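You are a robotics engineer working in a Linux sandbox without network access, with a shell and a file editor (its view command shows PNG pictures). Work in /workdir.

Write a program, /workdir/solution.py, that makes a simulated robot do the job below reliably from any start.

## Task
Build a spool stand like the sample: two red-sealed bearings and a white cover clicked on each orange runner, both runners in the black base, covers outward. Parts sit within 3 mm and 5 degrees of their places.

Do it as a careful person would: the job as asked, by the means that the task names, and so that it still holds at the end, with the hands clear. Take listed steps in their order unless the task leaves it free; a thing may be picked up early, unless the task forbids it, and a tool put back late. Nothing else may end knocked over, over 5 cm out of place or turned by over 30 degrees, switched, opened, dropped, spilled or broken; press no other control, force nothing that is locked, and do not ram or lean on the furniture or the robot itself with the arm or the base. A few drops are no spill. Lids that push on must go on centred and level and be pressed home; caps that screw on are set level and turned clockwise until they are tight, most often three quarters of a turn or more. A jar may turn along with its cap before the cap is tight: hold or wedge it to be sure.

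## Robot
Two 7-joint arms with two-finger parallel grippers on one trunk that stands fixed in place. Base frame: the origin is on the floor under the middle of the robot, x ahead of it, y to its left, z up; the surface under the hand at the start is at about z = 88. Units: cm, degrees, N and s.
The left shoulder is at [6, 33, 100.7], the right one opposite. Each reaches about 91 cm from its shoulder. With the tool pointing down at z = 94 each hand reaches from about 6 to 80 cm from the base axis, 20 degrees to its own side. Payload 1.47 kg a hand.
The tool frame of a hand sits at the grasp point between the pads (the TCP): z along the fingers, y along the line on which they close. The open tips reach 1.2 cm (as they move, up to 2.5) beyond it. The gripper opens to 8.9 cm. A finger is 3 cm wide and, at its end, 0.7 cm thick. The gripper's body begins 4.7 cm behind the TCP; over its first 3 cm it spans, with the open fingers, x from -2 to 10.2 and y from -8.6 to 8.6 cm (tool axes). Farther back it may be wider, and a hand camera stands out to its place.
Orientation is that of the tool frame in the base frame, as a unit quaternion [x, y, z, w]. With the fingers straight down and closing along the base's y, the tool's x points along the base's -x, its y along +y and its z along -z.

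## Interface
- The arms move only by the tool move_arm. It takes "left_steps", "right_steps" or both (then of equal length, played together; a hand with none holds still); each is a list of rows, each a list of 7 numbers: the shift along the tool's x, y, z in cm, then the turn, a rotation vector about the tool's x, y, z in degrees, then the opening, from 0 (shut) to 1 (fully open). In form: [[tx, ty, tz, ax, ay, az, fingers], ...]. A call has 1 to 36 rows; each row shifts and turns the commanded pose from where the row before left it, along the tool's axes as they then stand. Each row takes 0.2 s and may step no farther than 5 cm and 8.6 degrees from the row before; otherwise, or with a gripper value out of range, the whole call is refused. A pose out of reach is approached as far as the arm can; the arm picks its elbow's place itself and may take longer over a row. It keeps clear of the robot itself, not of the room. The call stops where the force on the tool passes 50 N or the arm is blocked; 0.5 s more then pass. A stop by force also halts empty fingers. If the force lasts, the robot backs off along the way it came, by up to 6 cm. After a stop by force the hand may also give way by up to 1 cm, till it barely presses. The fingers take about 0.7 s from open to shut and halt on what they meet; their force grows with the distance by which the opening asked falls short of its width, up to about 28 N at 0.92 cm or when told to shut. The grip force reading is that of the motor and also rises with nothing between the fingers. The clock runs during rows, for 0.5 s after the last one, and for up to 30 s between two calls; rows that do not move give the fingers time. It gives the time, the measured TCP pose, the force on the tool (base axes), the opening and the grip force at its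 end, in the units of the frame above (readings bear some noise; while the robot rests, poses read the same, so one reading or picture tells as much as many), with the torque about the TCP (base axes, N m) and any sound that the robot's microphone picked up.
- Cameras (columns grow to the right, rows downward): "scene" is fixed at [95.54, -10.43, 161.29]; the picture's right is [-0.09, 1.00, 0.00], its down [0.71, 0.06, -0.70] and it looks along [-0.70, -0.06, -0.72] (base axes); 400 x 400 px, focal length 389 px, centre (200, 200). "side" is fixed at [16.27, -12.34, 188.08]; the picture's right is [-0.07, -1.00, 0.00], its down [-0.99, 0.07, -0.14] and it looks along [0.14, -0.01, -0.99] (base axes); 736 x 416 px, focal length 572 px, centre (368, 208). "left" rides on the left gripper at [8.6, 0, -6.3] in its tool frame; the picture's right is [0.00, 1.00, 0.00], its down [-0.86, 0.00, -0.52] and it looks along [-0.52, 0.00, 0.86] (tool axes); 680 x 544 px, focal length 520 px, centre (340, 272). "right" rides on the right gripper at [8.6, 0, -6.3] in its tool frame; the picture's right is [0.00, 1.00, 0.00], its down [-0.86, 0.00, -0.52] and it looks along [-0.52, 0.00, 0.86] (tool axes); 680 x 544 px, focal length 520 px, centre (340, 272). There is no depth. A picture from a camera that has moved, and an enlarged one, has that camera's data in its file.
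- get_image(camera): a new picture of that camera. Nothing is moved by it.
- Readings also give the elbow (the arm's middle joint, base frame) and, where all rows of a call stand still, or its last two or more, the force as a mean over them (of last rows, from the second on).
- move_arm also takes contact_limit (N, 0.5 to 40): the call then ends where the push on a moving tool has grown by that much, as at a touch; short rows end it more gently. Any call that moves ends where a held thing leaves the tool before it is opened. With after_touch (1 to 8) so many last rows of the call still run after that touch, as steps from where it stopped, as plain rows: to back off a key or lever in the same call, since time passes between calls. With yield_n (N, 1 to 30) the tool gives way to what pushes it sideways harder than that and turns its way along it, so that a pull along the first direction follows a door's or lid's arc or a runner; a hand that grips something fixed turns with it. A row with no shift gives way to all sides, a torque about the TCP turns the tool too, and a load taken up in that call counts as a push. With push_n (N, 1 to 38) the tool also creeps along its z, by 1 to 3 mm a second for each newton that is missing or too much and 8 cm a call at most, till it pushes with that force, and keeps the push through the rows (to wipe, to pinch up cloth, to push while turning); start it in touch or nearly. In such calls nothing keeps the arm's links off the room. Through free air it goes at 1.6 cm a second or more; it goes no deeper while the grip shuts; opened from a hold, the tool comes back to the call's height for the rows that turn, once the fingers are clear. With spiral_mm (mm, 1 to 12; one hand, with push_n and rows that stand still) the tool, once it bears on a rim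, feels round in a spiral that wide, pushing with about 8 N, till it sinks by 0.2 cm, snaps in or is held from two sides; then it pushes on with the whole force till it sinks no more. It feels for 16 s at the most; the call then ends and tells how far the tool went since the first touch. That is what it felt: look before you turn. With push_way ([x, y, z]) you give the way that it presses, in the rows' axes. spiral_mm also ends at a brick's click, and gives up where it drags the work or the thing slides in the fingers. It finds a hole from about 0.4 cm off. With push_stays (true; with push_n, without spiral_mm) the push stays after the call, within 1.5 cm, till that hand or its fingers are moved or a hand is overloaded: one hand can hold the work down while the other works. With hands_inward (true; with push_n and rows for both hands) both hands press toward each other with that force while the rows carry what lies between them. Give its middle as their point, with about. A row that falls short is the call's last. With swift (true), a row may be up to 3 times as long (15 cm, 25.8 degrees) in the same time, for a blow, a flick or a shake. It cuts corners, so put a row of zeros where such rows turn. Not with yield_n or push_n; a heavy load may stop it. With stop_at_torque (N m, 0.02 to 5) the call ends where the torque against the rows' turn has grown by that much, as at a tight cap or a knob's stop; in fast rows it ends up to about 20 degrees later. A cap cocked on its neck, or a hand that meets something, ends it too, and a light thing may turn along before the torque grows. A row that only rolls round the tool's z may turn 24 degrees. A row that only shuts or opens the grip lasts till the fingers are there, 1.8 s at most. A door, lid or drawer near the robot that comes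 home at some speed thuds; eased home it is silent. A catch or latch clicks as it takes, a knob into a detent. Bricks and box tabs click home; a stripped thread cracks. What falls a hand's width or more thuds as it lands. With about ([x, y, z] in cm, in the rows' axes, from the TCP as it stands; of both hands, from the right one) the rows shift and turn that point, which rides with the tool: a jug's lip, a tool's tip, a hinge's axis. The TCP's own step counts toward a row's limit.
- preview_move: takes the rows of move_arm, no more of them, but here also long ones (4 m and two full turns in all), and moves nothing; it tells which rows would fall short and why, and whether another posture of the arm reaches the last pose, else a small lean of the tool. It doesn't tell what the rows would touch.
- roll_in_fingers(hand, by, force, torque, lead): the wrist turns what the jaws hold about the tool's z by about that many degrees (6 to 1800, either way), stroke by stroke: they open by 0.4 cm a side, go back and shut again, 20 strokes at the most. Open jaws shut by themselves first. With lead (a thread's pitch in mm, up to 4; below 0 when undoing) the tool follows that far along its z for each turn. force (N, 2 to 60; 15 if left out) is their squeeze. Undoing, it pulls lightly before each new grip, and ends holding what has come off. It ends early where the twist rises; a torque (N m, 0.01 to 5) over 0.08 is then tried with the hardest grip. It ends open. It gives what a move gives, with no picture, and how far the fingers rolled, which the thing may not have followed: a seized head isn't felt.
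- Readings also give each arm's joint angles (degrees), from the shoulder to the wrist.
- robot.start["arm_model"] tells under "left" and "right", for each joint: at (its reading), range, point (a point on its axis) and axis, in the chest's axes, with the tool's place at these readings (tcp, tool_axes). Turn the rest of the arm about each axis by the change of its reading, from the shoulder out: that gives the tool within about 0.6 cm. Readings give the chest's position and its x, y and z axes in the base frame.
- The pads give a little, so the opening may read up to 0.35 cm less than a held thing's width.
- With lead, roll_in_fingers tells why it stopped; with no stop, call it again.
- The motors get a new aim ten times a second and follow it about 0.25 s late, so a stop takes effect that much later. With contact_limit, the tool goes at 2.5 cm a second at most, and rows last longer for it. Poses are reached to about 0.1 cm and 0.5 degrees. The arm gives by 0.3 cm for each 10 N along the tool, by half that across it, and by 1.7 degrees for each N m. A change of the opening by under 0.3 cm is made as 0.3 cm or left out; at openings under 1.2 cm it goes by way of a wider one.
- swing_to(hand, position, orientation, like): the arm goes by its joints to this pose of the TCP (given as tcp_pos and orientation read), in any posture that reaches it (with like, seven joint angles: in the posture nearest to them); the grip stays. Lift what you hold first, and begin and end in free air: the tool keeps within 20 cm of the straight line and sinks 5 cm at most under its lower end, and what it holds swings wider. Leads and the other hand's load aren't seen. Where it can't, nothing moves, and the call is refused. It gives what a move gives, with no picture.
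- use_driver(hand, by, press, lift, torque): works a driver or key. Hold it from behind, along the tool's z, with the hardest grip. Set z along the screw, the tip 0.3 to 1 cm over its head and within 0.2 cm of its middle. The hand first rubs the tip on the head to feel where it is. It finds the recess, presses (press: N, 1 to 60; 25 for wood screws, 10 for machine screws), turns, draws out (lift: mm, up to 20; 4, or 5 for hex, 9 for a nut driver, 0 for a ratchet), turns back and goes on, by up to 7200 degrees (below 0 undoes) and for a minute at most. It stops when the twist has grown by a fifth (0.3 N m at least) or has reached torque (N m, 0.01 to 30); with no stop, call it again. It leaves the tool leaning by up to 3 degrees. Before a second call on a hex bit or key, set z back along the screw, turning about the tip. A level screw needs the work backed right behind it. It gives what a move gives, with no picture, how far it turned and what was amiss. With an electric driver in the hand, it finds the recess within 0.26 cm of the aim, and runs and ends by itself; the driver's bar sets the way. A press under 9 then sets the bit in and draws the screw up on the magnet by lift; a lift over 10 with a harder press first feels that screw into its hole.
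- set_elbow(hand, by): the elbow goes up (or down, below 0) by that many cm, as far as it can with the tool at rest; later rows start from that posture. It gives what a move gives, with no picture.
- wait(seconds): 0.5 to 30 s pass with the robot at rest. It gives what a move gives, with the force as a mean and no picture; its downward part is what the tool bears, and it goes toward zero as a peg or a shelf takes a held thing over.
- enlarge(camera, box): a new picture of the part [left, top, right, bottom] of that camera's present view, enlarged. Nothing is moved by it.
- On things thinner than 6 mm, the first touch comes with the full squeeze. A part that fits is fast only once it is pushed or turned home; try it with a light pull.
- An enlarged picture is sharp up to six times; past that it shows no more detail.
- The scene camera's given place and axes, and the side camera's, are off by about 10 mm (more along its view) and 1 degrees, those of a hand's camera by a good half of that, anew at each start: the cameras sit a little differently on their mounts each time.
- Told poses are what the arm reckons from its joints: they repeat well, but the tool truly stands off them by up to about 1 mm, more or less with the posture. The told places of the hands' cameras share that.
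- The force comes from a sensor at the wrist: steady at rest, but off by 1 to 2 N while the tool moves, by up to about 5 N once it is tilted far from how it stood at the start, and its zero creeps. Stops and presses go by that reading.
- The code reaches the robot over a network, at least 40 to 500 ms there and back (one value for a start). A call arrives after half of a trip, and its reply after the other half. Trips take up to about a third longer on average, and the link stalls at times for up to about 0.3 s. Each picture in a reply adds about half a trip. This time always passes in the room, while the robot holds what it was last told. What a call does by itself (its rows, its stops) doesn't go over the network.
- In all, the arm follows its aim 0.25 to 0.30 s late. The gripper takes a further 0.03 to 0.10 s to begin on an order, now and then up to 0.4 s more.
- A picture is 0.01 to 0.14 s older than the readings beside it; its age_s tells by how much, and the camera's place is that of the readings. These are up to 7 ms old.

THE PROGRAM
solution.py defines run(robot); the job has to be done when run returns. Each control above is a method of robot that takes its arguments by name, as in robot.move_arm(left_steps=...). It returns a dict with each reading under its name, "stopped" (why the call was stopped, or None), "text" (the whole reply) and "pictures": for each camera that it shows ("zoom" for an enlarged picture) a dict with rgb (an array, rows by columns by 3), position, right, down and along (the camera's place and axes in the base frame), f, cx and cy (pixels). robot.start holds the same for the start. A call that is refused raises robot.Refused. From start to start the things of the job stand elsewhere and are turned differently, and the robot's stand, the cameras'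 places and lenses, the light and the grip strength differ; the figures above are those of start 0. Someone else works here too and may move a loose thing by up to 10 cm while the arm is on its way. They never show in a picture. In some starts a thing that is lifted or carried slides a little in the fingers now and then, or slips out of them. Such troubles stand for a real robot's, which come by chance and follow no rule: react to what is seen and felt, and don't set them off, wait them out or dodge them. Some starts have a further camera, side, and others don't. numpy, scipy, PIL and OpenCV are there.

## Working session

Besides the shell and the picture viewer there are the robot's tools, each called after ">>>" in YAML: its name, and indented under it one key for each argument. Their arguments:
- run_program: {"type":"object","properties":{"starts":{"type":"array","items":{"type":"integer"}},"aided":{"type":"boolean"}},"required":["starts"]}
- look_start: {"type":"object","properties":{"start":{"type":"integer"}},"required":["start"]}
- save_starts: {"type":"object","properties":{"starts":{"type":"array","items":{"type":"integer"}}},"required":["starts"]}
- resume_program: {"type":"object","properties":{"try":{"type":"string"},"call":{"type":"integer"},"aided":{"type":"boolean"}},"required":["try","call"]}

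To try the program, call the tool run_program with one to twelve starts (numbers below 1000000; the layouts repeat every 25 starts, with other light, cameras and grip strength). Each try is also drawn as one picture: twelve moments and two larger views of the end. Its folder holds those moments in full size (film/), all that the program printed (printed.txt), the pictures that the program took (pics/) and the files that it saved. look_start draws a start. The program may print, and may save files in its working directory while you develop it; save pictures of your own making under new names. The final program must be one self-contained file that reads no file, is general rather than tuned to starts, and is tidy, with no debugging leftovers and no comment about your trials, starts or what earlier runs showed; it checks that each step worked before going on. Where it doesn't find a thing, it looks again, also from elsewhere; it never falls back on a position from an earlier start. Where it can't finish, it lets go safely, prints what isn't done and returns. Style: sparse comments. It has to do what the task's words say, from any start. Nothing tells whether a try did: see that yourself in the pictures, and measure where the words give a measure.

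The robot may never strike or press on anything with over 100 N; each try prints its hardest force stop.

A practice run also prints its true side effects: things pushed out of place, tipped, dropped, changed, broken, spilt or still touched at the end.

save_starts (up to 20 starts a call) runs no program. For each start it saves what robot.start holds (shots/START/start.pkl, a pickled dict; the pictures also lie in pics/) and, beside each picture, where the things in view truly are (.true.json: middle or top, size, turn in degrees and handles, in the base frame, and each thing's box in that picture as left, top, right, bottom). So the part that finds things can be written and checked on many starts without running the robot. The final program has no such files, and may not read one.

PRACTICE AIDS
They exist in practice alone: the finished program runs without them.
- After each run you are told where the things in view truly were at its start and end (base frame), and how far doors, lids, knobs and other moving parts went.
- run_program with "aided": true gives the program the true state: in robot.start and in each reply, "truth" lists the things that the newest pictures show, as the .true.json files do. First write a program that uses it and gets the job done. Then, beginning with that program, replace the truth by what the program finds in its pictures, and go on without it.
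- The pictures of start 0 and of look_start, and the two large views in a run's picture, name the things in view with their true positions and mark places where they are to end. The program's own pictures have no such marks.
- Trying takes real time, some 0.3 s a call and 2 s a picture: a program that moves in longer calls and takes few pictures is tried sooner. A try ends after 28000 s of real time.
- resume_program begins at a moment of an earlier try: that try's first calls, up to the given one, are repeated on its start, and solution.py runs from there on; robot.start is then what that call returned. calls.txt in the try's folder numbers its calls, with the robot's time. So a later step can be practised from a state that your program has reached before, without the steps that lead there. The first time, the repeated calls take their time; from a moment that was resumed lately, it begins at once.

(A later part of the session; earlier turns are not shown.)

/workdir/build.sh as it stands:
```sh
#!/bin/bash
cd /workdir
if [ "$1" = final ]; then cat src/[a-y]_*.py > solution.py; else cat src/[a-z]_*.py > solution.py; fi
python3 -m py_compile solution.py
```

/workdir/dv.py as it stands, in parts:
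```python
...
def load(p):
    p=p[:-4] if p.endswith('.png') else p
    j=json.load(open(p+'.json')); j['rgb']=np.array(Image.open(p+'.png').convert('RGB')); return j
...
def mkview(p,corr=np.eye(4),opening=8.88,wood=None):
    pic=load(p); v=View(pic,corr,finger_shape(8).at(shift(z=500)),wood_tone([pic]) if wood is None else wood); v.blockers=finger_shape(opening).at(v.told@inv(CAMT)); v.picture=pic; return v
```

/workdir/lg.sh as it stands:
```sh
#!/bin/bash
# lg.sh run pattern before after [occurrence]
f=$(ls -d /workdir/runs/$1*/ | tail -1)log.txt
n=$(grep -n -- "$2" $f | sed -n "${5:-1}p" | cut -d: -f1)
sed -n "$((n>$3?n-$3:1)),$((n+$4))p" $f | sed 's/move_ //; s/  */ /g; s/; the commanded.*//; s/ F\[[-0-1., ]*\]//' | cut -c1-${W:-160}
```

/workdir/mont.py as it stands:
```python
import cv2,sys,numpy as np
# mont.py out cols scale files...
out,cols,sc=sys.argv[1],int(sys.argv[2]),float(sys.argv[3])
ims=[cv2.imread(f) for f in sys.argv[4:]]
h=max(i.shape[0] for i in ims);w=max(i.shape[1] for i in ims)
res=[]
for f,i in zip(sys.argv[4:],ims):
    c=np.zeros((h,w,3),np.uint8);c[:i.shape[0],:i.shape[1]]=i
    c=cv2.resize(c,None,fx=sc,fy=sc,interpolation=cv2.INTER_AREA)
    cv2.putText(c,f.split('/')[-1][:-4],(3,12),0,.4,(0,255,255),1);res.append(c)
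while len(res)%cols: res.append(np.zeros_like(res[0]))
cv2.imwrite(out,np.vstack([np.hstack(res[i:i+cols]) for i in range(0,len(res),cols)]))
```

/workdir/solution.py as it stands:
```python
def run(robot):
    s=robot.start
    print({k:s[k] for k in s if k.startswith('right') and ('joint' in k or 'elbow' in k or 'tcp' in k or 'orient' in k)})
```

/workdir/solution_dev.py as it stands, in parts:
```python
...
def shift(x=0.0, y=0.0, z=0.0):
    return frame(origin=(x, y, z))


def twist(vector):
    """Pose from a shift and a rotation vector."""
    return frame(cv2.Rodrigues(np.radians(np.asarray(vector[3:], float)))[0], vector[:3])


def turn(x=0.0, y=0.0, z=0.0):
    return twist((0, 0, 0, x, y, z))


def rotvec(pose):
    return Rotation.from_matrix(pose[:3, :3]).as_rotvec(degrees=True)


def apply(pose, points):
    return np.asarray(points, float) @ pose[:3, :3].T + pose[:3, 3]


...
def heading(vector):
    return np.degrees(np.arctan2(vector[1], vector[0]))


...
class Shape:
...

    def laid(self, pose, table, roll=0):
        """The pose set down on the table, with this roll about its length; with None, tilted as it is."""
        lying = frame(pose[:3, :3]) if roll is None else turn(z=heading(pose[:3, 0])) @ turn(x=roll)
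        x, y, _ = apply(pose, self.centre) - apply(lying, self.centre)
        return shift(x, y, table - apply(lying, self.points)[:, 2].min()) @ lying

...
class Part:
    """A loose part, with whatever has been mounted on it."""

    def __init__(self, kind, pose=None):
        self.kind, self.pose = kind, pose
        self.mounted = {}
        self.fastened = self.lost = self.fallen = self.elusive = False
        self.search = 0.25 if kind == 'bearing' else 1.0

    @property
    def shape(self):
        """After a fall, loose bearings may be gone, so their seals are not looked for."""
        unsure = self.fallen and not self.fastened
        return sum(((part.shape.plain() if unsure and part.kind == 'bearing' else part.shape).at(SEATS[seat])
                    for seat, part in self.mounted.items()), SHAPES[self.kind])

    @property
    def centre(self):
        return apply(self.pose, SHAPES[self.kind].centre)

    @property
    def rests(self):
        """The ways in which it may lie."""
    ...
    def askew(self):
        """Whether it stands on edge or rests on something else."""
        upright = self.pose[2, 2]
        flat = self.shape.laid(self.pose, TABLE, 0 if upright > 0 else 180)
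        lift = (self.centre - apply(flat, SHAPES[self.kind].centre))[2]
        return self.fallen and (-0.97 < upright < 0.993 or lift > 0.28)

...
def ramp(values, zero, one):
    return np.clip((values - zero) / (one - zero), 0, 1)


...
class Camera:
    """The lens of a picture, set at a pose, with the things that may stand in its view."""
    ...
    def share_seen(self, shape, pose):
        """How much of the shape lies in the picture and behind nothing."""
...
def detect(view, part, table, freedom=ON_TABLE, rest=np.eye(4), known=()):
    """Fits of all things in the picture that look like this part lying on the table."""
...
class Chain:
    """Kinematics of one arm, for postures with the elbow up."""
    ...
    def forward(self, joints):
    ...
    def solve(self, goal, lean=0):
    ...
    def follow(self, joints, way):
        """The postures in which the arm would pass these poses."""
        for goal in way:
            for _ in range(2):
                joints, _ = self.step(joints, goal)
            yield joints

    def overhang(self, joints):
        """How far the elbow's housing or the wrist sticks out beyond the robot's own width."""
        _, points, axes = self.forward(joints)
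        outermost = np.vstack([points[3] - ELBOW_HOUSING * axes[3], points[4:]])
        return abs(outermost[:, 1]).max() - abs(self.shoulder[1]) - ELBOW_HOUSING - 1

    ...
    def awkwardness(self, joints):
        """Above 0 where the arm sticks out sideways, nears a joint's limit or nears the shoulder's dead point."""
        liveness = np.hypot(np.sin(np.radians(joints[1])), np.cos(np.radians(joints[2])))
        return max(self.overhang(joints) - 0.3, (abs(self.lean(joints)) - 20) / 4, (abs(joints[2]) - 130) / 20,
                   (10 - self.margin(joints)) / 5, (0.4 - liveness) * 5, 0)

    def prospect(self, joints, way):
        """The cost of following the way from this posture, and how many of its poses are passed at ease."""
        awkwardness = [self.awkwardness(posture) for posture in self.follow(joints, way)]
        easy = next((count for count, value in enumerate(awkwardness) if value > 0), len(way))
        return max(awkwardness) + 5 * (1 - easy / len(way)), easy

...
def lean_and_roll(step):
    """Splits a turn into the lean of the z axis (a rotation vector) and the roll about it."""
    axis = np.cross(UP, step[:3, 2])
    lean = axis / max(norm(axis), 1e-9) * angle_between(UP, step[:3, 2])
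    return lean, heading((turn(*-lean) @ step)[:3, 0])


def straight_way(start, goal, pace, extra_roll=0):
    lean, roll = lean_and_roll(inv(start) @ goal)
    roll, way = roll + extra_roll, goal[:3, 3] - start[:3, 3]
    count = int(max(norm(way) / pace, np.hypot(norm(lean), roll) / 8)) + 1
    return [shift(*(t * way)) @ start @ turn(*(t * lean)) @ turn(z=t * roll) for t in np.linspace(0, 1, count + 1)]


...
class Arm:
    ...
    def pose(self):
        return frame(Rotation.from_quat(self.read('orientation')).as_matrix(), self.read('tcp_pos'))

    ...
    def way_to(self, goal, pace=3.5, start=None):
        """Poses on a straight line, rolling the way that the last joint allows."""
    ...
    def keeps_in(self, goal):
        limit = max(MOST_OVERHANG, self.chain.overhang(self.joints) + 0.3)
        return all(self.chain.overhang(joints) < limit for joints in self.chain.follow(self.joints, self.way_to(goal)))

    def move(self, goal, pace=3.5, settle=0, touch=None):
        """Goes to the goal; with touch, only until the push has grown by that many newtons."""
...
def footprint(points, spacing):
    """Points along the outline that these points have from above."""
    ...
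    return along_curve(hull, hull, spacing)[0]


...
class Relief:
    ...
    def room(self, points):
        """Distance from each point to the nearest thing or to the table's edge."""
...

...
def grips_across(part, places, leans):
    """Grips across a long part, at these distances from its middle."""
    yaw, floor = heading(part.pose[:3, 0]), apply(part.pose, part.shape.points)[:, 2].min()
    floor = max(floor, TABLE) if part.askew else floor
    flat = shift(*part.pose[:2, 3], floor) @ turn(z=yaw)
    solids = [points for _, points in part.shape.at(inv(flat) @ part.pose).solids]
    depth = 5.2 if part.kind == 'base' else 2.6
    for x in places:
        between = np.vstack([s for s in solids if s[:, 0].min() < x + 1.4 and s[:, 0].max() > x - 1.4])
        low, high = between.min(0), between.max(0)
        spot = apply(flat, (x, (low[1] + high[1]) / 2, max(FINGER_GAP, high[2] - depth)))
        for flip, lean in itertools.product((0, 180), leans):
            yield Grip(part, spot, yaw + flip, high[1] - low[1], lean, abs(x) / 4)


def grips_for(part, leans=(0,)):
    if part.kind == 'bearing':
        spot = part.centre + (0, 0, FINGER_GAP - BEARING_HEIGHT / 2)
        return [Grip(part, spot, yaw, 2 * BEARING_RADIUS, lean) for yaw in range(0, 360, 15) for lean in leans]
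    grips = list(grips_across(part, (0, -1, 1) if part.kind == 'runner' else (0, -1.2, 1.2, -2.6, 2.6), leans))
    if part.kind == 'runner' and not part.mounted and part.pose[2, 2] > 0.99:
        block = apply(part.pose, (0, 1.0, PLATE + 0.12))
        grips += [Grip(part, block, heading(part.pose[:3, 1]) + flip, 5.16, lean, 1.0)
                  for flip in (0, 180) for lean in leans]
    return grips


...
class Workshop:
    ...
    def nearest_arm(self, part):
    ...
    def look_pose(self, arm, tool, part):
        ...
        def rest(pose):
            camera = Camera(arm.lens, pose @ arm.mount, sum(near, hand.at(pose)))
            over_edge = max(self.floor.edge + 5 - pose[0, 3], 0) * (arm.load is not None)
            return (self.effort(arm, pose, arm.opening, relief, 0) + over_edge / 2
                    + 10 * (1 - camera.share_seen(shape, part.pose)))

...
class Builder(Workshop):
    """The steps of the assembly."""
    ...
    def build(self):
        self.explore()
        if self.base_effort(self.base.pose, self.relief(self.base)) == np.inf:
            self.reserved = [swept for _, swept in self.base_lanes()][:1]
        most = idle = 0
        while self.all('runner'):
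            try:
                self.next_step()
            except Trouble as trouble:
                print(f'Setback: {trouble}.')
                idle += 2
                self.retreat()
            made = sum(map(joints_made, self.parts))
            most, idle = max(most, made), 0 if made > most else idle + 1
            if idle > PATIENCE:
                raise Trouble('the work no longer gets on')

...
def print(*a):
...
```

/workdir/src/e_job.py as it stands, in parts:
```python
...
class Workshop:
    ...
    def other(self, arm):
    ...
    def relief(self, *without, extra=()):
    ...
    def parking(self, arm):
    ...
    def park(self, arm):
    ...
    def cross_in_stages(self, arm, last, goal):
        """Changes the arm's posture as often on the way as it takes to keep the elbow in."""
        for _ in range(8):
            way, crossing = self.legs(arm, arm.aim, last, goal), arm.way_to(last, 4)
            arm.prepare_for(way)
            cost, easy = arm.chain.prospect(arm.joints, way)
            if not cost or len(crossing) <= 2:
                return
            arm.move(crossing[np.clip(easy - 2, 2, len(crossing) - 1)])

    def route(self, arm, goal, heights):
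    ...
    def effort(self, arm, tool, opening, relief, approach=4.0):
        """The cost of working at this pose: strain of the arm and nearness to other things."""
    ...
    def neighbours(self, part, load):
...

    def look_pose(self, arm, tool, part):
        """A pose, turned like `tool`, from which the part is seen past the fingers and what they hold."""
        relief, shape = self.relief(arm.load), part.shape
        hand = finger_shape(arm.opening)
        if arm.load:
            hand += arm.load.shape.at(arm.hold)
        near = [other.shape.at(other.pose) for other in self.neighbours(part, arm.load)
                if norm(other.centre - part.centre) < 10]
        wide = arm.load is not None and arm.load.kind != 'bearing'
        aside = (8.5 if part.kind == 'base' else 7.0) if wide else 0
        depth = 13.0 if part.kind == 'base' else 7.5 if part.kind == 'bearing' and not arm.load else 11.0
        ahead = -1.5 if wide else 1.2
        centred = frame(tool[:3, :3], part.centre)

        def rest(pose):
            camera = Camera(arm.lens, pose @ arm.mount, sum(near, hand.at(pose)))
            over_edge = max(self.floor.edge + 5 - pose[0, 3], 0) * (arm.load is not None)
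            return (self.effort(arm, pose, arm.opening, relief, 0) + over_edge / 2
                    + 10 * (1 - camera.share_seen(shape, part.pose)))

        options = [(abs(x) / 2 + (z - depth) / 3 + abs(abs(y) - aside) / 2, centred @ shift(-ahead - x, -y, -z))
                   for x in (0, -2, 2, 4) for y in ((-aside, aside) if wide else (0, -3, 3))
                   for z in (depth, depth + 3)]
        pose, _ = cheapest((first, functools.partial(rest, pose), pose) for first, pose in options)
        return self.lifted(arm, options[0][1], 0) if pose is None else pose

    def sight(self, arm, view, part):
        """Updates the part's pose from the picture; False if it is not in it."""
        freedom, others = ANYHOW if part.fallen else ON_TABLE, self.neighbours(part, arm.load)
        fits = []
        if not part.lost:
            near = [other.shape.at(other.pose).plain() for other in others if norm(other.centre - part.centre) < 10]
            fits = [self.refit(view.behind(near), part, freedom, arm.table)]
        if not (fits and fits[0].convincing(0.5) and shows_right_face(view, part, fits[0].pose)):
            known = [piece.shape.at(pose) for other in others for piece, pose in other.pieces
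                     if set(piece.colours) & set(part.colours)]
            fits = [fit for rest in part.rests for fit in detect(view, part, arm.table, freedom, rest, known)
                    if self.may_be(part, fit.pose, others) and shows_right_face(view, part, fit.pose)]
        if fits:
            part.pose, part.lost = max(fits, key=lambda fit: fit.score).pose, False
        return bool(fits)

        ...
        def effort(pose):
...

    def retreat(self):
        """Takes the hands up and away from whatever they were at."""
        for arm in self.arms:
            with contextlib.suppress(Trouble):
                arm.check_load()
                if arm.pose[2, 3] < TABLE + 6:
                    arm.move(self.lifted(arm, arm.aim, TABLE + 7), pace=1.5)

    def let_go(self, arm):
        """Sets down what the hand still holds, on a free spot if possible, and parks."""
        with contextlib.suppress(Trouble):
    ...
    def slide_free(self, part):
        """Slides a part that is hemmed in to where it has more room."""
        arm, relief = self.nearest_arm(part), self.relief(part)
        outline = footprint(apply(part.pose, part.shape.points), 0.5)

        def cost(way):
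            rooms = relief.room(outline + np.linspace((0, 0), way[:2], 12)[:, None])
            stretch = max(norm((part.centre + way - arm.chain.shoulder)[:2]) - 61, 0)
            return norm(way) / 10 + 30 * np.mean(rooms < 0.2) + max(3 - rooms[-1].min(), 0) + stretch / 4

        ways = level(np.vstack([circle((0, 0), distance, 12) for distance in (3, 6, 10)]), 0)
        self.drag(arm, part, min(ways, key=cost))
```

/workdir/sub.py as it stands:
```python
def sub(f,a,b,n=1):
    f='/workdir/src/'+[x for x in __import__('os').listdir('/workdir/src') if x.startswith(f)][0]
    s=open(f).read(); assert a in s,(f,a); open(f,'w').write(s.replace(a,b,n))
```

```bash
cd /workdir && ./build.sh && python3 - <<'E'
from dv import *
d=pickle.load(open('shots/9/start.pkl','rb'))
c=Chain(d,'right')
j=np.array([8.5, -64.3, 11.3, 144.3, 3.2, 74.0, 0.4])
T,p,a=c.forward(j); print(T[:3,3],p, c.lean(j), c.overhang(j), c.awkwardness(j), c.range)
goal=shift(32.3,-17.4,101)@turn(z=107.5)@DOWN
for lean in (-16,-6,0,6,11,16):
    q=c.solve(T,lean); 
    if q is None: print(lean,None); continue
    way=straight_way(T,goal,4)
    print(lean,q.round(0),round(c.overhang(q),1),[round(c.overhang(x),1) for x in c.follow(q,way)][::2], c.prospect(q,way))
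    q=c.solve(goal,lean); print('   goal',None if q is None else (q.round(0),round(c.overhang(q),1)))
print([round(c.overhang(x),1) for x in c.follow(j,way)], c.prospect(j,way))
E
```

```text
[ 30.499 -23.721 112.323] [[  5.99  -32.99  100.72 ]
 [  5.99  -32.99  100.72 ]
 [-20.121 -36.89  113.429]
 [-18.067 -35.548 118.066]
 [ 12.98  -25.7   131.182]
 [ 12.98  -25.7   131.182]
 [ 23.847 -23.681 125.745]] 15.593580180558382 1.0456171799215497 0.7456171799215496 [[-175.  175.]
 [-116.  118.]
 [-175.  175.]
 [  -3.  181.]
 [-175.  175.]
 [ -95.  178.]
 [-175.  175.]]
-16 [ 59. -64. -11. 142. -31.  85.  36.] 15.1 [np.float64(15.1), np.float64(14.0), np.float64(12.7), np.float64(11.1), np.float64(9.3), np.float64(7.5), np.float64(5.5)] (np.float64(19.80830698081181), 0)
   goal (array([ 78., -44., -36., 139., -24.,  80., 128.]), np.float64(11.5))
-6 [ 42. -62.  -4. 143. -20.  78.  25.] 12.1 [np.float64(12.1), np.float64(10.4), np.float64(8.6), np.float64(6.7), np.float64(4.8), np.float64(3.0), np.float64(1.2)] (np.float64(16.804793225202904), 0)
   goal (array([ 49., -35., -15., 140.,  -9.,  74., 112.]), np.float64(7.1))
0 [ 33. -62.   0. 144. -14.  76.  18.] 9.8 [np.float64(9.8), np.float64(7.9), np.float64(5.9), np.float64(4.0), np.float64(2.0), np.float64(0.2), np.float64(-1.5)] (np.float64(14.467367386655315), 0)
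   goal (array([ 31., -34.,   0., 141.,   0.,  74., 103.]), np.float64(3.5))
6 [ 24. -62.   4. 144.  -8.  75.  12.] 7.1 [np.float64(7.1), np.float64(5.0), np.float64(3.0), np.float64(0.9), np.float64(-1.0), np.float64(-2.8), np.float64(-4.4)] (np.float64(11.783719964199332), 0)
   goal (array([ 12., -35.,  15., 140.,   9.,  74.,  94.]), np.float64(-0.8))
11 [ 17. -63.   8. 144.  -3.  74.   6.] 4.3 [np.float64(4.3), np.float64(2.1), np.float64(-0.1), np.float64(-2.2), np.float64(-4.2), np.float64(-6.0), np.float64(-7.6)] (np.float64(8.9817278708658), 0)
   goal (array([ -3., -39.,  26., 140.,  17.,  76.,  87.]), np.float64(-5.1))
16 [  8. -64.  12. 144.   4.  74.  -0.] 0.6 [np.float64(0.6), np.float64(-1.7), np.float64(-3.9), np.float64(-6.1), np.float64(-8.2), np.float64(-10.1), np.float64(-11.9)] (np.float64(5.337831037656078), 0)
   goal (array([-17., -44.,  36., 139.,  24.,  80.,  78.]), np.float64(-10.2))
[np.float64(1.0), np.float64(-0.1), np.float64(-1.2), np.float64(-2.4), np.float64(-3.5), np.float64(-4.6), np.float64(-5.7), np.float64(-6.7), np.float64(-7.8), np.float64(-8.7), np.float64(-9.7), np.float64(-10.6), np.float64(-11.4)] (np.float64(5.74561717992155), 0)
```

```bash
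cd /workdir && python3 - <<'E'
from dv import *
d=pickle.load(open('shots/9/start.pkl','rb'))
class R:
    start=d
    class Refused(Exception): pass
    def __getattr__(s,n):
        def f(**k): print('CALL',n,{a:(np.round(b,1) if a!='right_steps' else len(b)) for a,b in k.items() if a!='hand'}); raise SystemExit
        return f
w=Builder(R()); arm=w.arms[1]
w.link.readings.update({'right_tcp_pos': [30.5, -23.76, 112.27], 'right_orientation': [0.965, 0.129, 0.226, 0.032], 'right_joint angles': [8.5, -64.3, 11.3, 144.3, 3.2, 74.0, 0.4]})
arm.aim=arm.pose
for yaw in (107.5,-72.5):
  goal=shift(33.3,-17.4,101)@turn(z=yaw)@DOWN
  cr=arm.way_to(goal,4); print(yaw,len(cr),lean_and_roll(inv(arm.aim)@goal), arm.chain.solve(goal), arm.chain.roll_sense)
  print([round(float(arm.chain.overhang(x)),1) for x in arm.chain.follow(arm.joints,cr)])
  print(len(arm.way_to(cr[2])),arm.chain.solve(cr[2]),[round(float(arm.chain.overhang(x)),1) for x in arm.chain.follow(arm.joints,arm.way_to(cr[2]))], arm.keeps_in(cr[2]))
E
```

```text
107.5 13 (array([  7.129, -25.408,   0.   ]), np.float64(87.728176153672)) [ 29.711 -32.204   0.006 139.259   0.007  72.944 102.217] 1.0
[1.1, -0.1, -1.3, -2.4, -3.5, -4.7, -5.7, -6.8, -7.8, -8.7, -9.6, -10.4, -11.2]
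3 [ 32.009 -57.805   0.07  143.792 -11.932  75.511  32.558] [1.1, -0.1, -1.3] True
-72.5 13 (array([  7.129, -25.408,   0.   ]), np.float64(-92.271823846328)) [ 29.704 -32.186   0.007 139.247   0.007  72.939 -77.79 ] 1.0
[1.1, 1.9, 2.7, 3.3, 3.9, 4.3, 4.6, 4.9, 5.0, 5.0, 4.9, 4.7, 4.4]
3 [ 32.005 -57.8     0.07  143.789 -11.931  75.509   2.555] [1.1, 1.9, 2.7] False
```

```bash
cd /workdir && grep -n "Setback\|FORCED\|^> " runs/022_start1038/log.txt | cut -c1-100 | sed -n '44,100p'; echo; W=150 ./lg.sh 022_start1040 "FORCED cover" 3 32
```

```text
303:> put_down R (63.00,-12.00,87.98 y122.8 t0.0)
313:> stand_up runner(51.96,9.70,88.07 y-49.7 t0.0)
314:> pick L runner(51.96,9.70,88.07 y-49.7 t0.0) grip(w4.05 lean0 x-4.2)
325:> hand_over L R (53.00,12.00,95.50 y180.0 t45.0) (0.70,3.60,1.35 y180.0 t90.0) 
343:> mount R base(63.00,-12.00,87.98 y122.8 t0.0) slot 1
345:FORCED fastened runner(55.94,-19.26,98.09 y122.9 t90.1)
348:Setback: a runner slipped out of the right hand.
349:> find runner(56.86,-18.64,88.00 y122.9 t0.0)
351:> search R runner(56.86,-18.64,88.00 y122.9 t0.0)
360:> straighten runner(57.71,-18.50,90.16 y124.0 t154.2)
367:> slide_free runner(57.56,-18.42,89.85 y123.8 t155.7)
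368:> drag R runner(57.56,-18.42,89.85 y123.8 t155.7) 
376:> find runner(52.54,-21.48,90.22 y123.7 t153.8)
378:> search R runner(52.54,-21.48,90.22 y123.7 t153.8)
383:> straighten runner(57.75,-18.49,90.21 y123.6 t153.8)
390:> slide_free runner(57.55,-18.38,89.75 y123.8 t156.2)
391:> drag R runner(57.55,-18.38,89.75 y123.8 t156.2) 
399:> find runner(52.55,-21.49,90.20 y123.7 t153.9)
401:> search R runner(52.55,-21.49,90.20 y123.7 t153.9)
405:> straighten runner(57.74,-18.46,90.17 y123.6 t153.9)
412:> slide_free runner(57.60,-18.39,89.84 y123.7 t156.1)
413:> drag R runner(57.60,-18.39,89.84 y123.7 t156.1) 
421:> find runner(52.55,-21.47,90.19 y123.6 t153.9)
423:> search R runner(52.55,-21.47,90.19 y123.6 t153.9)
427:> straighten runner(57.74,-18.48,90.18 y123.5 t153.9)
434:> slide_free runner(57.61,-18.40,89.85 y123.7 t156.1)
435:> drag R runner(57.61,-18.40,89.85 y123.7 t156.1) 
443:> find runner(52.55,-21.48,90.16 y123.5 t154.0)
445:> search R runner(52.55,-21.48,90.16 y123.5 t154.0)
449:> straighten runner(57.74,-18.46,90.17 y123.5 t154.0)
456:> slide_free runner(57.59,-18.40,89.88 y123.6 t156.0)
457:> drag R runner(57.59,-18.40,89.88 y123.6 t156.0) 
465:> find runner(52.56,-21.48,90.21 y123.5 t154.0)
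467:> search R runner(52.56,-21.48,90.21 y123.5 t154.0)
471:> straighten runner(57.76,-18.48,90.20 y123.4 t154.0)
478:> slide_free runner(57.61,-18.37,89.81 y123.5 t156.3)
479:> drag R runner(57.61,-18.37,89.81 y123.5 t156.3) 
487:> find runner(52.58,-21.46,90.22 y123.4 t154.0)
489:> search R runner(52.58,-21.46,90.22 y123.4 t154.0)
493:> straighten runner(57.79,-18.45,90.18 y123.4 t154.1)
500:> slide_free runner(57.69,-18.38,89.89 y123.5 t156.2)
501:> drag R runner(57.69,-18.38,89.89 y123.5 t156.2) 
509:> find runner(52.60,-21.47,90.18 y123.4 t154.1)
511:> search R runner(52.60,-21.47,90.18 y123.4 t154.1)
515:> straighten runner(57.83,-18.43,90.19 y123.5 t154.1)
522:> slide_free runner(57.67,-18.40,89.88 y123.5 t156.5)
523:> drag R runner(57.67,-18.40,89.88 y123.5 t156.5) 
531:> find runner(52.60,-21.43,90.19 y123.4 t154.1)
533:> search R runner(52.60,-21.43,90.19 y123.4 t154.1)
537:> straighten runner(57.87,-18.44,90.18 y123.5 t154.2)
544:> slide_free runner(57.68,-18.35,89.88 y123.6 t156.6)
545:> drag R runner(57.68,-18.35,89.88 y123.6 t156.6) 
553:> find runner(52.63,-21.45,90.22 y123.5 t154.2)
555:> search R runner(52.63,-21.45,90.22 y123.5 t154.2)
559:> straighten runner(57.86,-18.44,90.19 y123.6 t154.2)
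566:> slide_free runner(57.77,-18.35,89.93 y123.7 t156.5)
567:> drag R runner(57.77,-18.35,89.93 y123.7 t156.5) 

> mount R runner(50.44,-1.49,88.08 y115.6 t0.0) cover 
 #102 203.4 r (50.22,-33.58,94.03 y76.9 t179.8) F[0.4, 0.8, -0.5] w3.69 j7=-78 e-33,130 
 #103 208.2 r (56.10,-0.36,100.04 y-64.2 t179.9) F[0.1, 0.7, -0.6] w3.69 j7=100 e-25,125 
FORCED cover cover(57.76,0.44,97.58 y115.8 t0.1)
 #104 209.3 r (56.10,-0.37,100.05 y-64.2 t179.9) F[0.0, 0.7, -0.3] w5.21 j7=100 e-25,125 
 #105 210.6 r (56.10,-0.37,100.04 y-64.2 t179.9) F[0.1, 0.7, -0.2] w2.48 j7=100 e-25,125 
Setback: a cover slipped out of the right hand.
> find cover(56.10,-0.37,88.00 y115.8 t0.0)
 #106 212.1 r (56.10,-0.37,100.04 y-64.2 t179.9) F[0.1, 0.8, -0.4] w8.87 j7=100 e-25,125 
> search R cover(56.10,-0.37,88.00 y115.8 t0.0)
 #107 215.0 r (50.33,-1.11,114.17 y0.2 t149.0) F[0.8, 0.3, -0.6] w8.87 j7=50 e-31,130 
 #109 217.5 r (44.36,8.87,114.12 y0.2 t149.0) F[1.0, 0.0, -0.6] w8.87 j7=65 e-28,130 
 #111 220.7 r (56.33,-11.16,114.12 y0.2 t149.1) F[1.0, 0.0, -0.6] w8.87 j7=35 e-32,130 
 #113 223.4 r (45.97,-1.17,113.43 y0.0 t129.2) F[1.5, -0.3, -0.6] w8.87 j7=71 e-33,130 
 #115 226.4 r (58.40,12.83,114.20 y0.0 t148.8) F[1.1, -0.3, -0.1] w8.87 j7=57 e-20,123 
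 #117 229.9 r (40.26,-15.14,114.14 y-0.0 t149.0) F[1.2, 0.1, -0.5] w8.87 j7=31 e-36,126 
Setback: a cover cannot be found.
> find cover(56.10,-0.37,88.00 y115.8 t0.0)
> search R cover(56.10,-0.37,88.00 y115.8 t0.0)
 #119 232.8 r (50.27,-1.21,114.12 y-0.0 t148.9) F[1.0, 0.2, -0.6] w8.87 j7=49 e-30,130 
 #121 235.3 r (44.30,8.87,114.18 y-0.0 t148.9) F[1.0, 0.0, -0.5] w8.87 j7=66 e-28,130 
 #123 238.5 r (56.29,-11.19,114.21 y-0.1 t149.0) F[1.2, 0.2, -0.8] w8.87 j7=33 e-31,130 
 #125 241.1 r (45.93,-1.16,113.30 y0.2 t129.1) F[1.3, -0.4, -0.9] w8.87 j7=65 e-30,129 
 #127 244.1 r (58.33,12.84,114.14 y-0.1 t149.3) F[1.1, 0.3, -0.8] w8.87 j7=60 e-20,122 
 #129 247.6 r (40.36,-15.18,114.10 y-0.3 t149.0) F[1.3, 0.2, -0.8] w8.87 j7=23 e-32,126 
Setback: a cover cannot be found.
> find cover(56.10,-0.37,88.00 y115.8 t0.0)
> search R cover(56.10,-0.37,88.00 y115.8 t0.0)
 #131 250.3 r (50.28,-1.16,114.22 y0.3 t149.0) F[1.2, 0.0, -0.5] w8.87 j7=46 e-29,130 
 #133 252.7 r (44.39,8.79,114.13 y0.3 t148.9) F[1.1, 0.1, -0.6] w8.87 j7=68 e-29,130 
 #135 255.9 r (56.28,-11.22,114.13 y-0.4 t149.0) F[1.3, 0.2, -0.6] w8.87 j7=30 e-30,130 
 #137 258.6 r (45.85,-1.24,113.24 y-0.2 t128.8) F[1.5, -0.4, -0.7] w8.87 j7=51 e-26,127 
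 #139 261.0 swing r (45.89,-1.23,113.24 y0.0 t128.7) F[1.9, -0.3, -1.0] w8.87 j7=70 e-32,130 
 #140 263.3 r (58.36,12.84,114.17 y0.0 t149.1) F[1.2, 0.2, -0.5] w8.87 j7=58 e-20,122 
 #142 266.7 r (40.20,-15.11,114.18 y0.0 t149.1) F[1.1, 0.1, -0.3] w8.87 j7=29 e-35,126 
Setback: a cover cannot be found.
```

```bash
cd /workdir && W=150 ./lg.sh 022_start1038 "FORCED fastened" 2 34; ls runs/022_start1040/pics | sed -n '30,50p' | tr '\n' ' '; ls runs/022_start1038/fit0[23]*.jpg | tail -30 | tr '\n' ' '
```

```text
> mount R base(63.00,-12.00,87.98 y122.8 t0.0) slot 1
 #273 449.0 r (56.69,-17.92,101.68 y-57.1 t179.7) F[-0.4, 0.6, -0.8] w2.73 j7=74 e-30,129 
FORCED fastened runner(55.94,-19.26,98.09 y122.9 t90.1)
 #274 450.1 r (56.69,-17.91,101.70 y-57.1 t179.7) F[-0.3, 0.6, -0.1] w4.19 j7=74 e-30,129 
 #275 451.3 r (56.69,-17.91,101.70 y-57.1 t179.7) F[-0.4, 0.6, 0.1] w1.49 j7=74 e-30,129 
Setback: a runner slipped out of the right hand.
> find runner(56.86,-18.64,88.00 y122.9 t0.0)
 #276 452.7 r (56.69,-17.91,101.70 y-57.1 t179.7) F[-0.2, 0.6, 0.0] w8.87 j7=74 e-30,129 
> search R runner(56.86,-18.64,88.00 y122.9 t0.0)
 #277 453.6 swing r (56.69,-17.91,101.70 y-57.1 t179.7) F[-0.4, 0.6, 0.1] w8.87 j7=74 e-30,129 
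 #278 455.7 r (52.72,-18.98,111.37 y-13.9 t155.7) F[-0.5, 0.4, 0.0] w8.87 j7=36 e-34,130 
 #279 457.3 swing r (52.76,-18.96,111.40 y-14.0 t155.8) F[-0.4, 0.1, 0.1] w8.87 j7=25 e-28,130 
 #280 458.7 r (51.64,-19.36,114.16 y0.2 t148.9) F[-0.3, 0.4, -0.2] w8.87 j7=12 e-28,129 
 #282 465.5 r (57.63,-18.13,100.06 y15.4 t179.9) F[-0.4, 0.6, -0.2] w8.87 j7=6 e-33,128 
 fit#283 refit (57.73,-18.49,90.19 y123.7 t153.8) d[-0.01 -0.09 0.09][-32.09 0.12 0.07] s0.76 n457
 #284 470.1 r (58.75,-18.75,100.79 y75.3 t179.8) F[-0.6, 0.5, 0.0] w8.87 j7=-52 e-34,128 
 fit#285 refit (57.71,-18.50,90.16 y124.0 t154.2) d[ 0.01 -0.03 0.02][ 0.4 -0.94 -0.8 ] s0.85 n463
> straighten runner(57.71,-18.50,90.16 y124.0 t154.2)
 #286 474.1 r (54.94,-17.60,114.20 y-0.2 t148.9) F[-0.3, 0.4, -0.1] w8.87 j7=13 e-27,130 
 fit#287 refit (57.72,-18.50,90.22 y123.8 t155.5) d[-0.01 0.03 -0.06][1.36 0.64 0.57] s0.87 n90
 #288 476.3 r (48.91,-7.61,114.23 y-0.2 t148.9) F[-0.4, 0.3, -0.1] w8.87 j7=26 e-26,129 
 fit#289 refit (57.76,-18.51,90.30 y123.8 t155.1) d[-0.03 0.06 -0.06][-0.45 0.61 0.26] s0.91 n113
 #290 479.1 r (60.98,-27.62,114.14 y0.0 t149.4) F[-0.5, 0.3, 0.0] w8.87 j7=3 e-30,130 
 fit#291 refit (57.56,-18.42,89.85 y123.8 t155.7) d[ 0.19 -0.29 0.36][ 0.63 -0.77 -0.4 ] s0.84 n74
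> slide_free runner(57.56,-18.42,89.85 y123.8 t155.7)
> drag R runner(57.56,-18.42,89.85 y123.8 t155.7) 
 #292 481.3 r (60.98,-27.62,114.13 y0.0 t149.4) F[-0.5, 0.4, 0.1] w0.0 j7=3 e-30,130 
 #293 483.4 r (57.72,-17.82,100.34 y15.1 t179.8) F[-0.2, 0.3, 0.0] w0.0 j7=8 e-34,128 
 fit#294 refit (57.74,-18.48,90.22 y123.7 t153.7) d[-0.15 0.25 -0.29][-1.96 0.49 0.38] s0.78 n467
 #295 486.3 r (58.64,-17.93,95.71 y15.2 t178.0) F[-0.4, 0.7, 0.4] w0.0 j7=9 e-34,127 
 #296 489.8 r (58.71,-17.82,93.95 y14.6 t178.0) F[-0.6, 0.2, 0.5] w0.0 j7=10 e-34,127 3 TOUCH 
 #297 492.6 r (53.47,-20.98,93.61 y14.6 t178.0) F[-0.3, 0.6, 0.3] w0.0 j7=2 e-33,129 
 #298 493.6 r (53.43,-20.88,97.64 y14.7 t177.9) F[0.0, 0.3, 0.0] w0.0 j7=0 e-32,130 
> find runner(52.54,-21.48,90.22 y123.7 t153.8)
 #299 495.1 r (53.43,-20.87,97.64 y14.7 t177.9) F[-0.2, 0.5, 0.0] w8.87 j7=0 e-32,130 
> search R runner(52.54,-21.48,90.22 y123.7 t153.8)
 #300 497.1 r (49.74,-20.58,114.21 y-0.0 t149.1) F[-0.2, 0.4, 0.0] w8.87 j7=3 e-25,128 
052_right.png 055_right.json 055_right.png 058_right.json 058_right.png 062_right.json 062_right.png 066_right.json 066_right.png 074_right.json 074_right.png 075_zoom.json 075_zoom.png 078_zoom.json 078_zoom.png 085_right.json 085_right.png 088_right.json 088_right.png 097_right.json 097_right.png runs/022_start1038/fit0291.jpg runs/022_start1038/fit0294.jpg runs/022_start1038/fit0304.jpg runs/022_start1038/fit0306.jpg runs/022_start1038/fit0308.jpg runs/022_start1038/fit0310.jpg runs/022_start1038/fit0313.jpg runs/022_start1038/fit0322.jpg runs/022_start1038/fit0324.jpg runs/022_start1038/fit0326.jpg runs/022_start1038/fit0328.jpg runs/022_start1038/fit0331.jpg runs/022_start1038/fit0340.jpg runs/022_start1038/fit0342.jpg runs/022_start1038/fit0344.jpg runs/022_start1038/fit0346.jpg runs/022_start1038/fit0349.jpg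 runs/022_start1038/fit0358.jpg runs/022_start1038/fit0360.jpg runs/022_start1038/fit0362.jpg runs/022_start1038/fit0364.jpg runs/022_start1038/fit0367.jpg runs/022_start1038/fit0376.jpg runs/022_start1038/fit0378.jpg runs/022_start1038/fit0380.jpg runs/022_start1038/fit0382.jpg runs/022_start1038/fit0385.jpg runs/022_start1038/fit0394.jpg runs/022_start1038/fit0396.jpg runs/022_start1038/fit0398.jpg 
```

```bash
cd /workdir && ls runs/022_start1040/pics | grep png | sed -n '26,36p' | tr '\n' ' '; python3 mont.py v/m.png 2 0.8 runs/022_start1038/fit0285.jpg runs/022_start1038/fit0289.jpg runs/022_start1040/pics/$(ls runs/022_start1040/pics | grep png | sed -n 27p) runs/022_start1040/pics/$(ls runs/022_start1040/pics | grep png | sed -n 28p)
```

```text
098_zoom.png 100_zoom.png 113_left.png 120_right.png 134_right.png 136_right.png 138_right.png 141_right.png 143_right.png 145_right.png 147_right.png 
```

View /workdir/v/m.png

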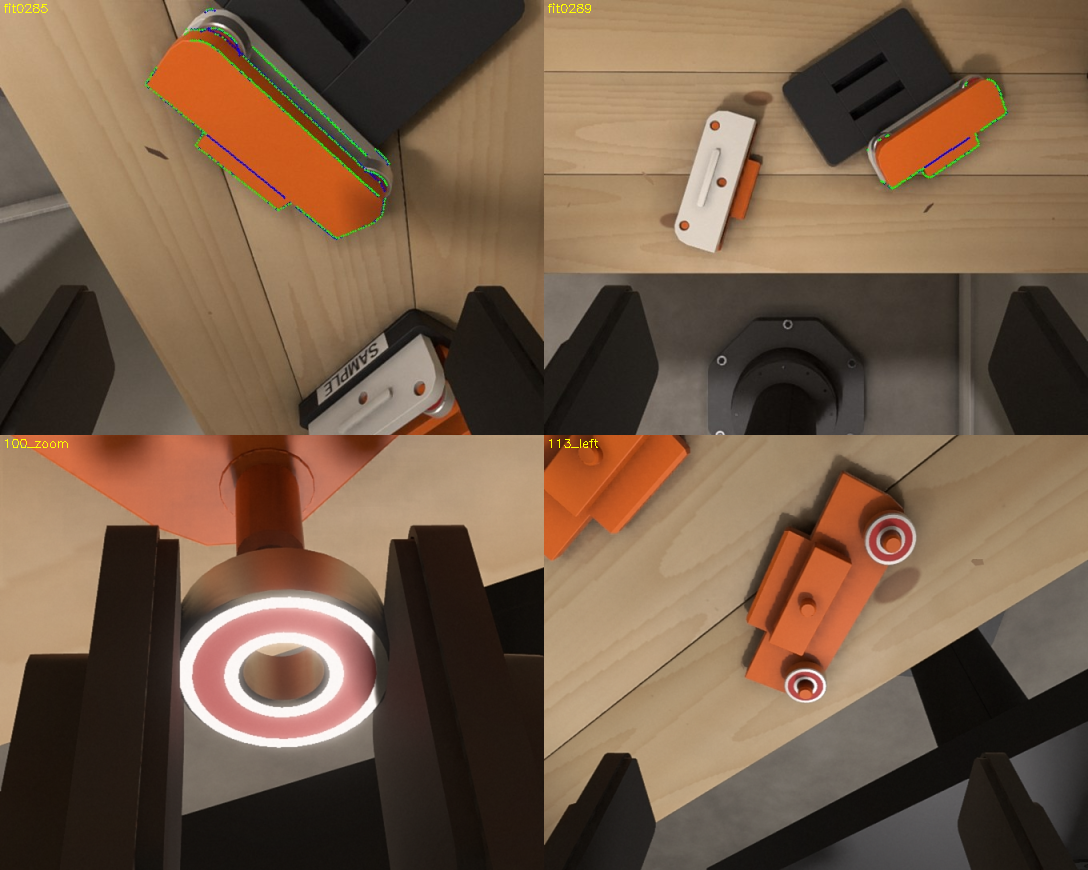

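```bash
cd /workdir && python3 mont.py v/m.png 2 0.8 runs/022_start1040/pics/{134,136,138,141}_right.png
```

```text
(no output)
```

View /workdir/v/m.png

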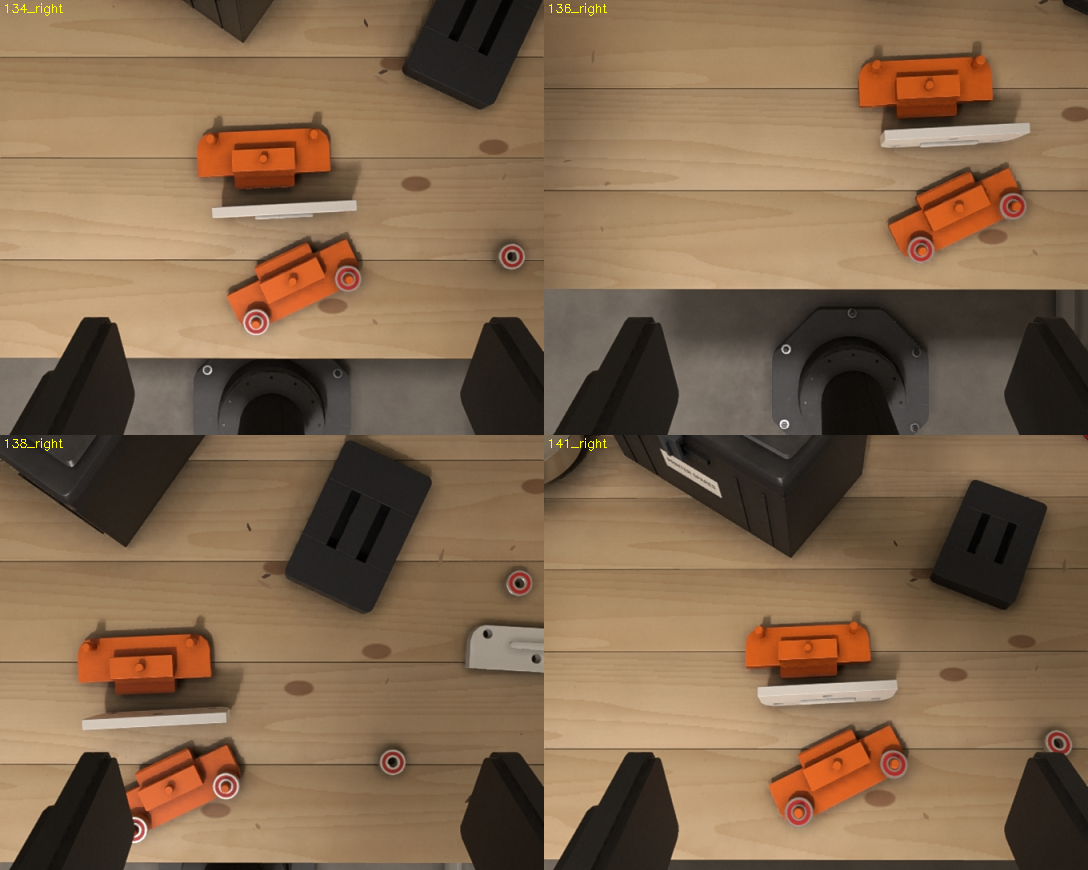

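```bash
cd /workdir && grep -n "  cam" runs/022_start1040/log.txt; python3 - <<'E'
from sub import sub
sub('a', """        others = (90, -90) if self.fastened else (ON_PEG_AND_TONGUE,) if self.kind == 'runner' else ()
        return [turn(x=angle) for angle in (0, 180, *others)]""", """        is_open = self.kind == 'runner' and not self.fastened
        return [turn(x=angle) for angle in (0, 180, 90, -90) + (ON_PEG_AND_TONGUE,) * is_open]""")
E
python3 - <<'E'
from dv import *
import re
l=[x for x in open('runs/022_start1040/log.txt') if x.startswith('  cam')][1]
vals=[float(x) for x in re.findall(r'-?\d+\.?\d*(?:e-?\d+)?',l)]
corr=twist(vals[:6])
p=Part('cover'); p.fallen=True
for n in (134,136,138,141,143,145):
    v=mkview(f'runs/022_start1040/pics/{n}_right.png',corr)
    for rest in p.rests:
        for f in detect(v,p,vals[6],ANYHOW,rest):
            print(n,rotvec(rest)[0],apply(f.pose,SHAPES['cover'].centre),f.pose[2,:3],round(f.score,2),f.count)
E
```

```text
25:  cam [ 0.19 -0.33 -0.9 ] [-0.23  0.3  -0.07] table 88.01
41:  cam [-0.65 -0.13 -0.04] [ 0.06 -0.3   0.27] table 88.109
134 89.99999999999999 [55.013 -1.225 91.342] [ 0.04   0.999 -0.017] 0.99 156
134 -89.99999999999999 [55.009 -1.285 89.978] [-0.038 -0.999  0.008] 0.99 156
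136 89.99999999999999 [55.165 -1.465 90.486] [-0.032  0.999 -0.006] 0.86 163
136 -89.99999999999999 [54.97  -1.323 89.923] [ 0.019 -1.     0.005] 0.98 158
138 89.99999999999999 [55.041 -0.889 90.165] [-0.045  0.999  0.003] 0.85 133
138 -89.99999999999999 [54.628 -0.874 89.196] [-0.005 -0.991  0.137] 0.81 126
141 89.99999999999999 [80.138 12.301 87.378] [-0.089  0.912  0.4  ] 0.67 72
141 89.99999999999999 [54.897 -1.235 91.531] [0.142 0.99  0.023] 0.9 164
141 -89.99999999999999 [79.775 11.986 87.73 ] [ 0.178 -0.908  0.379] 0.67 82
141 -89.99999999999999 [54.987 -1.219 89.91 ] [-0.001 -1.     0.004] 1.0 180
143 -89.99999999999999 [54.257 -0.733 89.159] [ 0.    -0.925 -0.379] 0.83 111
145 0.0 [ 60.641 -32.722  88.537] [-0.    -0.008  1.   ] 1.0 50
145 180.0 [ 60.636 -32.721  88.241] [ 0.001 -0.009 -1.   ] 1.0 50
145 89.99999999999999 [55.437 -0.86  89.548] [-0.076  0.997 -0.004] 0.86 135
145 -89.99999999999999 [55.149 -1.09  89.531] [-0.015 -1.     0.006] 0.94 154
```

```bash
cd /workdir && python3 - <<'E'
from sub import sub
sub('e', """            arm.move(crossing[np.clip(easy - 2, 2, len(crossing) - 1)])
""", """            stage = crossing[np.clip(easy - 2, 2, len(crossing) - 1)]
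            arm.move(stage if arm.keeps_in(stage) else last @ turn(z=-lean_and_roll(inv(arm.aim) @ last)[1]))
""")
sub('e', """    def retreat(self):
        \"\"\"Takes the hands up and away from whatever they were at.\"\"\"
""", """    def retreat(self, far):
        \"\"\"Takes the hands up from whatever they were at; if `far`, empty ones start afresh from their parking.\"\"\"
""")
sub('e', """TABLE + 7), pace=1.5)
""", """TABLE + 7), pace=1.5)
                if far and not arm.load:
                    self.park(arm)
""")
sub('f', "self.retreat()", "self.retreat(far=idle > 8)")
sub('e', """            part.pose, part.lost = max(fits, key=lambda fit: fit.score).pose, False
""", """            best = max(fits, key=lambda fit: fit.score - abs(part.shape.lowest(fit.pose) - arm.table) / 30)
            part.pose, part.lost = best.pose, False
""")
sub('a', """    def laid(self, pose""", """    def lowest(self, pose):
        return apply(pose, self.points)[:, 2].min()

    def laid(self, pose""")
sub('a', "table - apply(lying, self.points)[:, 2].min())", "table - self.lowest(lying))")
sub('d', """    yaw, floor = heading(part.pose[:3, 0]), apply(part.pose, part.shape.points)[:, 2].min()
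""", """    yaw, floor = heading(part.pose[:3, 0]), part.shape.lowest(part.pose)
""")
sub('d', """    depth = 5.2 if part.kind == 'base' else 2.6
    for x in places:
""", """    depths = (5.2,) if part.kind == 'base' else (2.6, 2.0, 1.4) if part.askew else (2.6,)
    for x, depth in itertools.product(places, depths):
""")
sub('d', "high[1] - low[1], lean, abs(x) / 4)", "high[1] - low[1], lean, abs(x) / 4 + depths[0] - depth)")
sub('d', """    grips = list(grips_across(part, (0, -1, 1) if part.kind == 'runner' else (0, -1.2, 1.2, -2.6, 2.6), leans))
""", """    places = (0, -1, 1) if part.kind == 'runner' else (0, -1.2, 1.2, -2.6, 2.6)
    grips = list(grips_across(part, places + (-4.2, 4.2) * part.askew, leans))
""")
sub('a', """        return self.fallen and (-0.97 < upright < 0.993 or lift > 0.28)""", """        return self.fallen and bool(-0.97 < upright < 0.993 or lift > 0.28)""")
sub('e', """        \"\"\"Slides a part that is hemmed in to where it has more room.\"\"\"
""", """        \"\"\"Slides a part that is hemmed in to where it has more room; where that did not help, its neighbour.\"\"\"
        points, near = apply(part.pose, part.shape.points), self.neighbours(part, None)
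        gaps = [cdist(footprint(points, 0.5), footprint(other.shape.at(other.pose).points, 0.5)).min() for other in near]
        part.dragged = not part.dragged
        if not part.dragged and min(gaps, default=np.inf) < 2.5:
            part.lost, part = True, near[np.argmin(gaps)]
""")
sub('a', "self.fastened = self.lost = self.fallen = self.elusive = False", "self.fastened = self.lost = self.fallen = self.elusive = self.dragged = False")
sub('e', """            over_edge = max(self.floor.edge + 5 - pose[0, 3], 0) * (arm.load is not None)
            return (self.effort(arm, pose, arm.opening, relief, 0) + over_edge / 2
                    + 10 * (1 - camera.share_seen(shape, part.pose)))
""", """            return (self.effort(arm, pose, arm.opening, relief, 0) + self.risk_of_drop(arm, pose, relief)
                    + 10 * (1 - camera.share_seen(shape, part.pose)))
""")
sub('e', """    def look_pose(self""", """    def risk_of_drop(self, arm, tool, relief):
        \"\"\"A cost on holding the load near the table's edge or over other things.\"\"\"
        if not arm.load:
            return 0
        centre = apply(tool @ arm.hold, arm.load.shape.centre)
        return np.clip(self.floor.edge + 6 - centre[0], 0, 4.5) ** 2 / 3 + max(4 - relief.room(centre), 0) / 4

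    def look_pose(self""")
sub('e', """        options = [(abs(x) / 2 + (z - depth) / 3 + abs(abs(y) - aside) / 2, centred @ shift(-ahead - x, -y, -z))
                   for x in (0, -2, 2, 4) for y in ((-aside, aside) if wide else (0, -3, 3))
                   for z in (depth, depth + 3)]
""", """        sideways = (-aside, aside, 2 - aside, aside - 2) if wide else (0, -3, 3)
        options = [(abs(x) / 2 + (z - depth) / 3 + abs(abs(y) - aside) / 2, centred @ shift(-ahead - x, -y, -z))
                   for x in (0, -2, 2, 4) for y in sideways for z in (depth, depth + 3)]
""")
E
./build.sh; awk 'length>120' src/[a-f]_*.py; grep -n "def slide_free" -A22 src/e_job.py
```

```text
        gaps = [cdist(footprint(points, 0.5), footprint(other.shape.at(other.pose).points, 0.5)).min() for other in near]
500:    def slide_free(self, part):
501-        """Slides a part that is hemmed in to where it has more room; where that did not help, its neighbour."""
502-        points, near = apply(part.pose, part.shape.points), self.neighbours(part, None)
503-        gaps = [cdist(footprint(points, 0.5), footprint(other.shape.at(other.pose).points, 0.5)).min() for other in near]
504-        part.dragged = not part.dragged
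505-        if not part.dragged and min(gaps, default=np.inf) < 2.5:
506-            part.lost, part = True, near[np.argmin(gaps)]
507-        arm, relief = self.nearest_arm(part), self.relief(part)
508-        outline = footprint(apply(part.pose, part.shape.points), 0.5)
509-
510-        def cost(way):
511-            rooms = relief.room(outline + np.linspace((0, 0), way[:2], 12)[:, None])
512-            stretch = max(norm((part.centre + way - arm.chain.shoulder)[:2]) - 61, 0)
513-            return norm(way) / 10 + 30 * np.mean(rooms < 0.2) + max(3 - rooms[-1].min(), 0) + stretch / 4
514-
515-        ways = level(np.vstack([circle((0, 0), distance, 12) for distance in (3, 6, 10)]), 0)
516-        self.drag(arm, part, min(ways, key=cost))
517-
518-
```

```bash
cd /workdir && python3 - <<'E'
from sub import sub
sub('e', """        points, near = apply(part.pose, part.shape.points), self.neighbours(part, None)
        gaps = [cdist(footprint(points, 0.5), footprint(other.shape.at(other.pose).points, 0.5)).min() for other in near]
""", """        near = self.neighbours(part, None)
        gaps = [cdist(part.outline, other.outline).min() for other in near]
""")
sub('e', """        arm, relief = self.nearest_arm(part), self.relief(part)
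        outline = footprint(apply(part.pose, part.shape.points), 0.5)
""", """        arm, relief, outline = self.nearest_arm(part), self.relief(part), part.outline
""")
sub('a', """    @property
    def rests(self):""", """    @property
    def outline(self):
        return footprint(apply(self.pose, self.shape.points), 0.5)

    @property
    def rests(self):""")
sub('e', """            camera = Camera(arm.lens, pose @ arm.mount, sum(near, hand.at(pose)))
            return (self.effort(arm, pose, arm.opening, relief, 0) + self.risk_of_drop(arm, pose, relief)
                    + 10 * (1 - camera.share_seen(shape, part.pose)))
""", """            hidden = 1 - Camera(arm.lens, pose @ arm.mount, sum(near, hand.at(pose))).share_seen(shape, part.pose)
            return (self.effort(arm, pose, arm.opening, relief, 0) + self.risk_of_drop(arm, pose, relief)
                    + 10 * hidden + 8 * ramp(hidden, 0.3, 0.5))
""")
E
./build.sh; awk 'length>120' src/[a-f]_*.py; python3 -c "import solution"; rm -f log.txt
```

```text
(no output)
```

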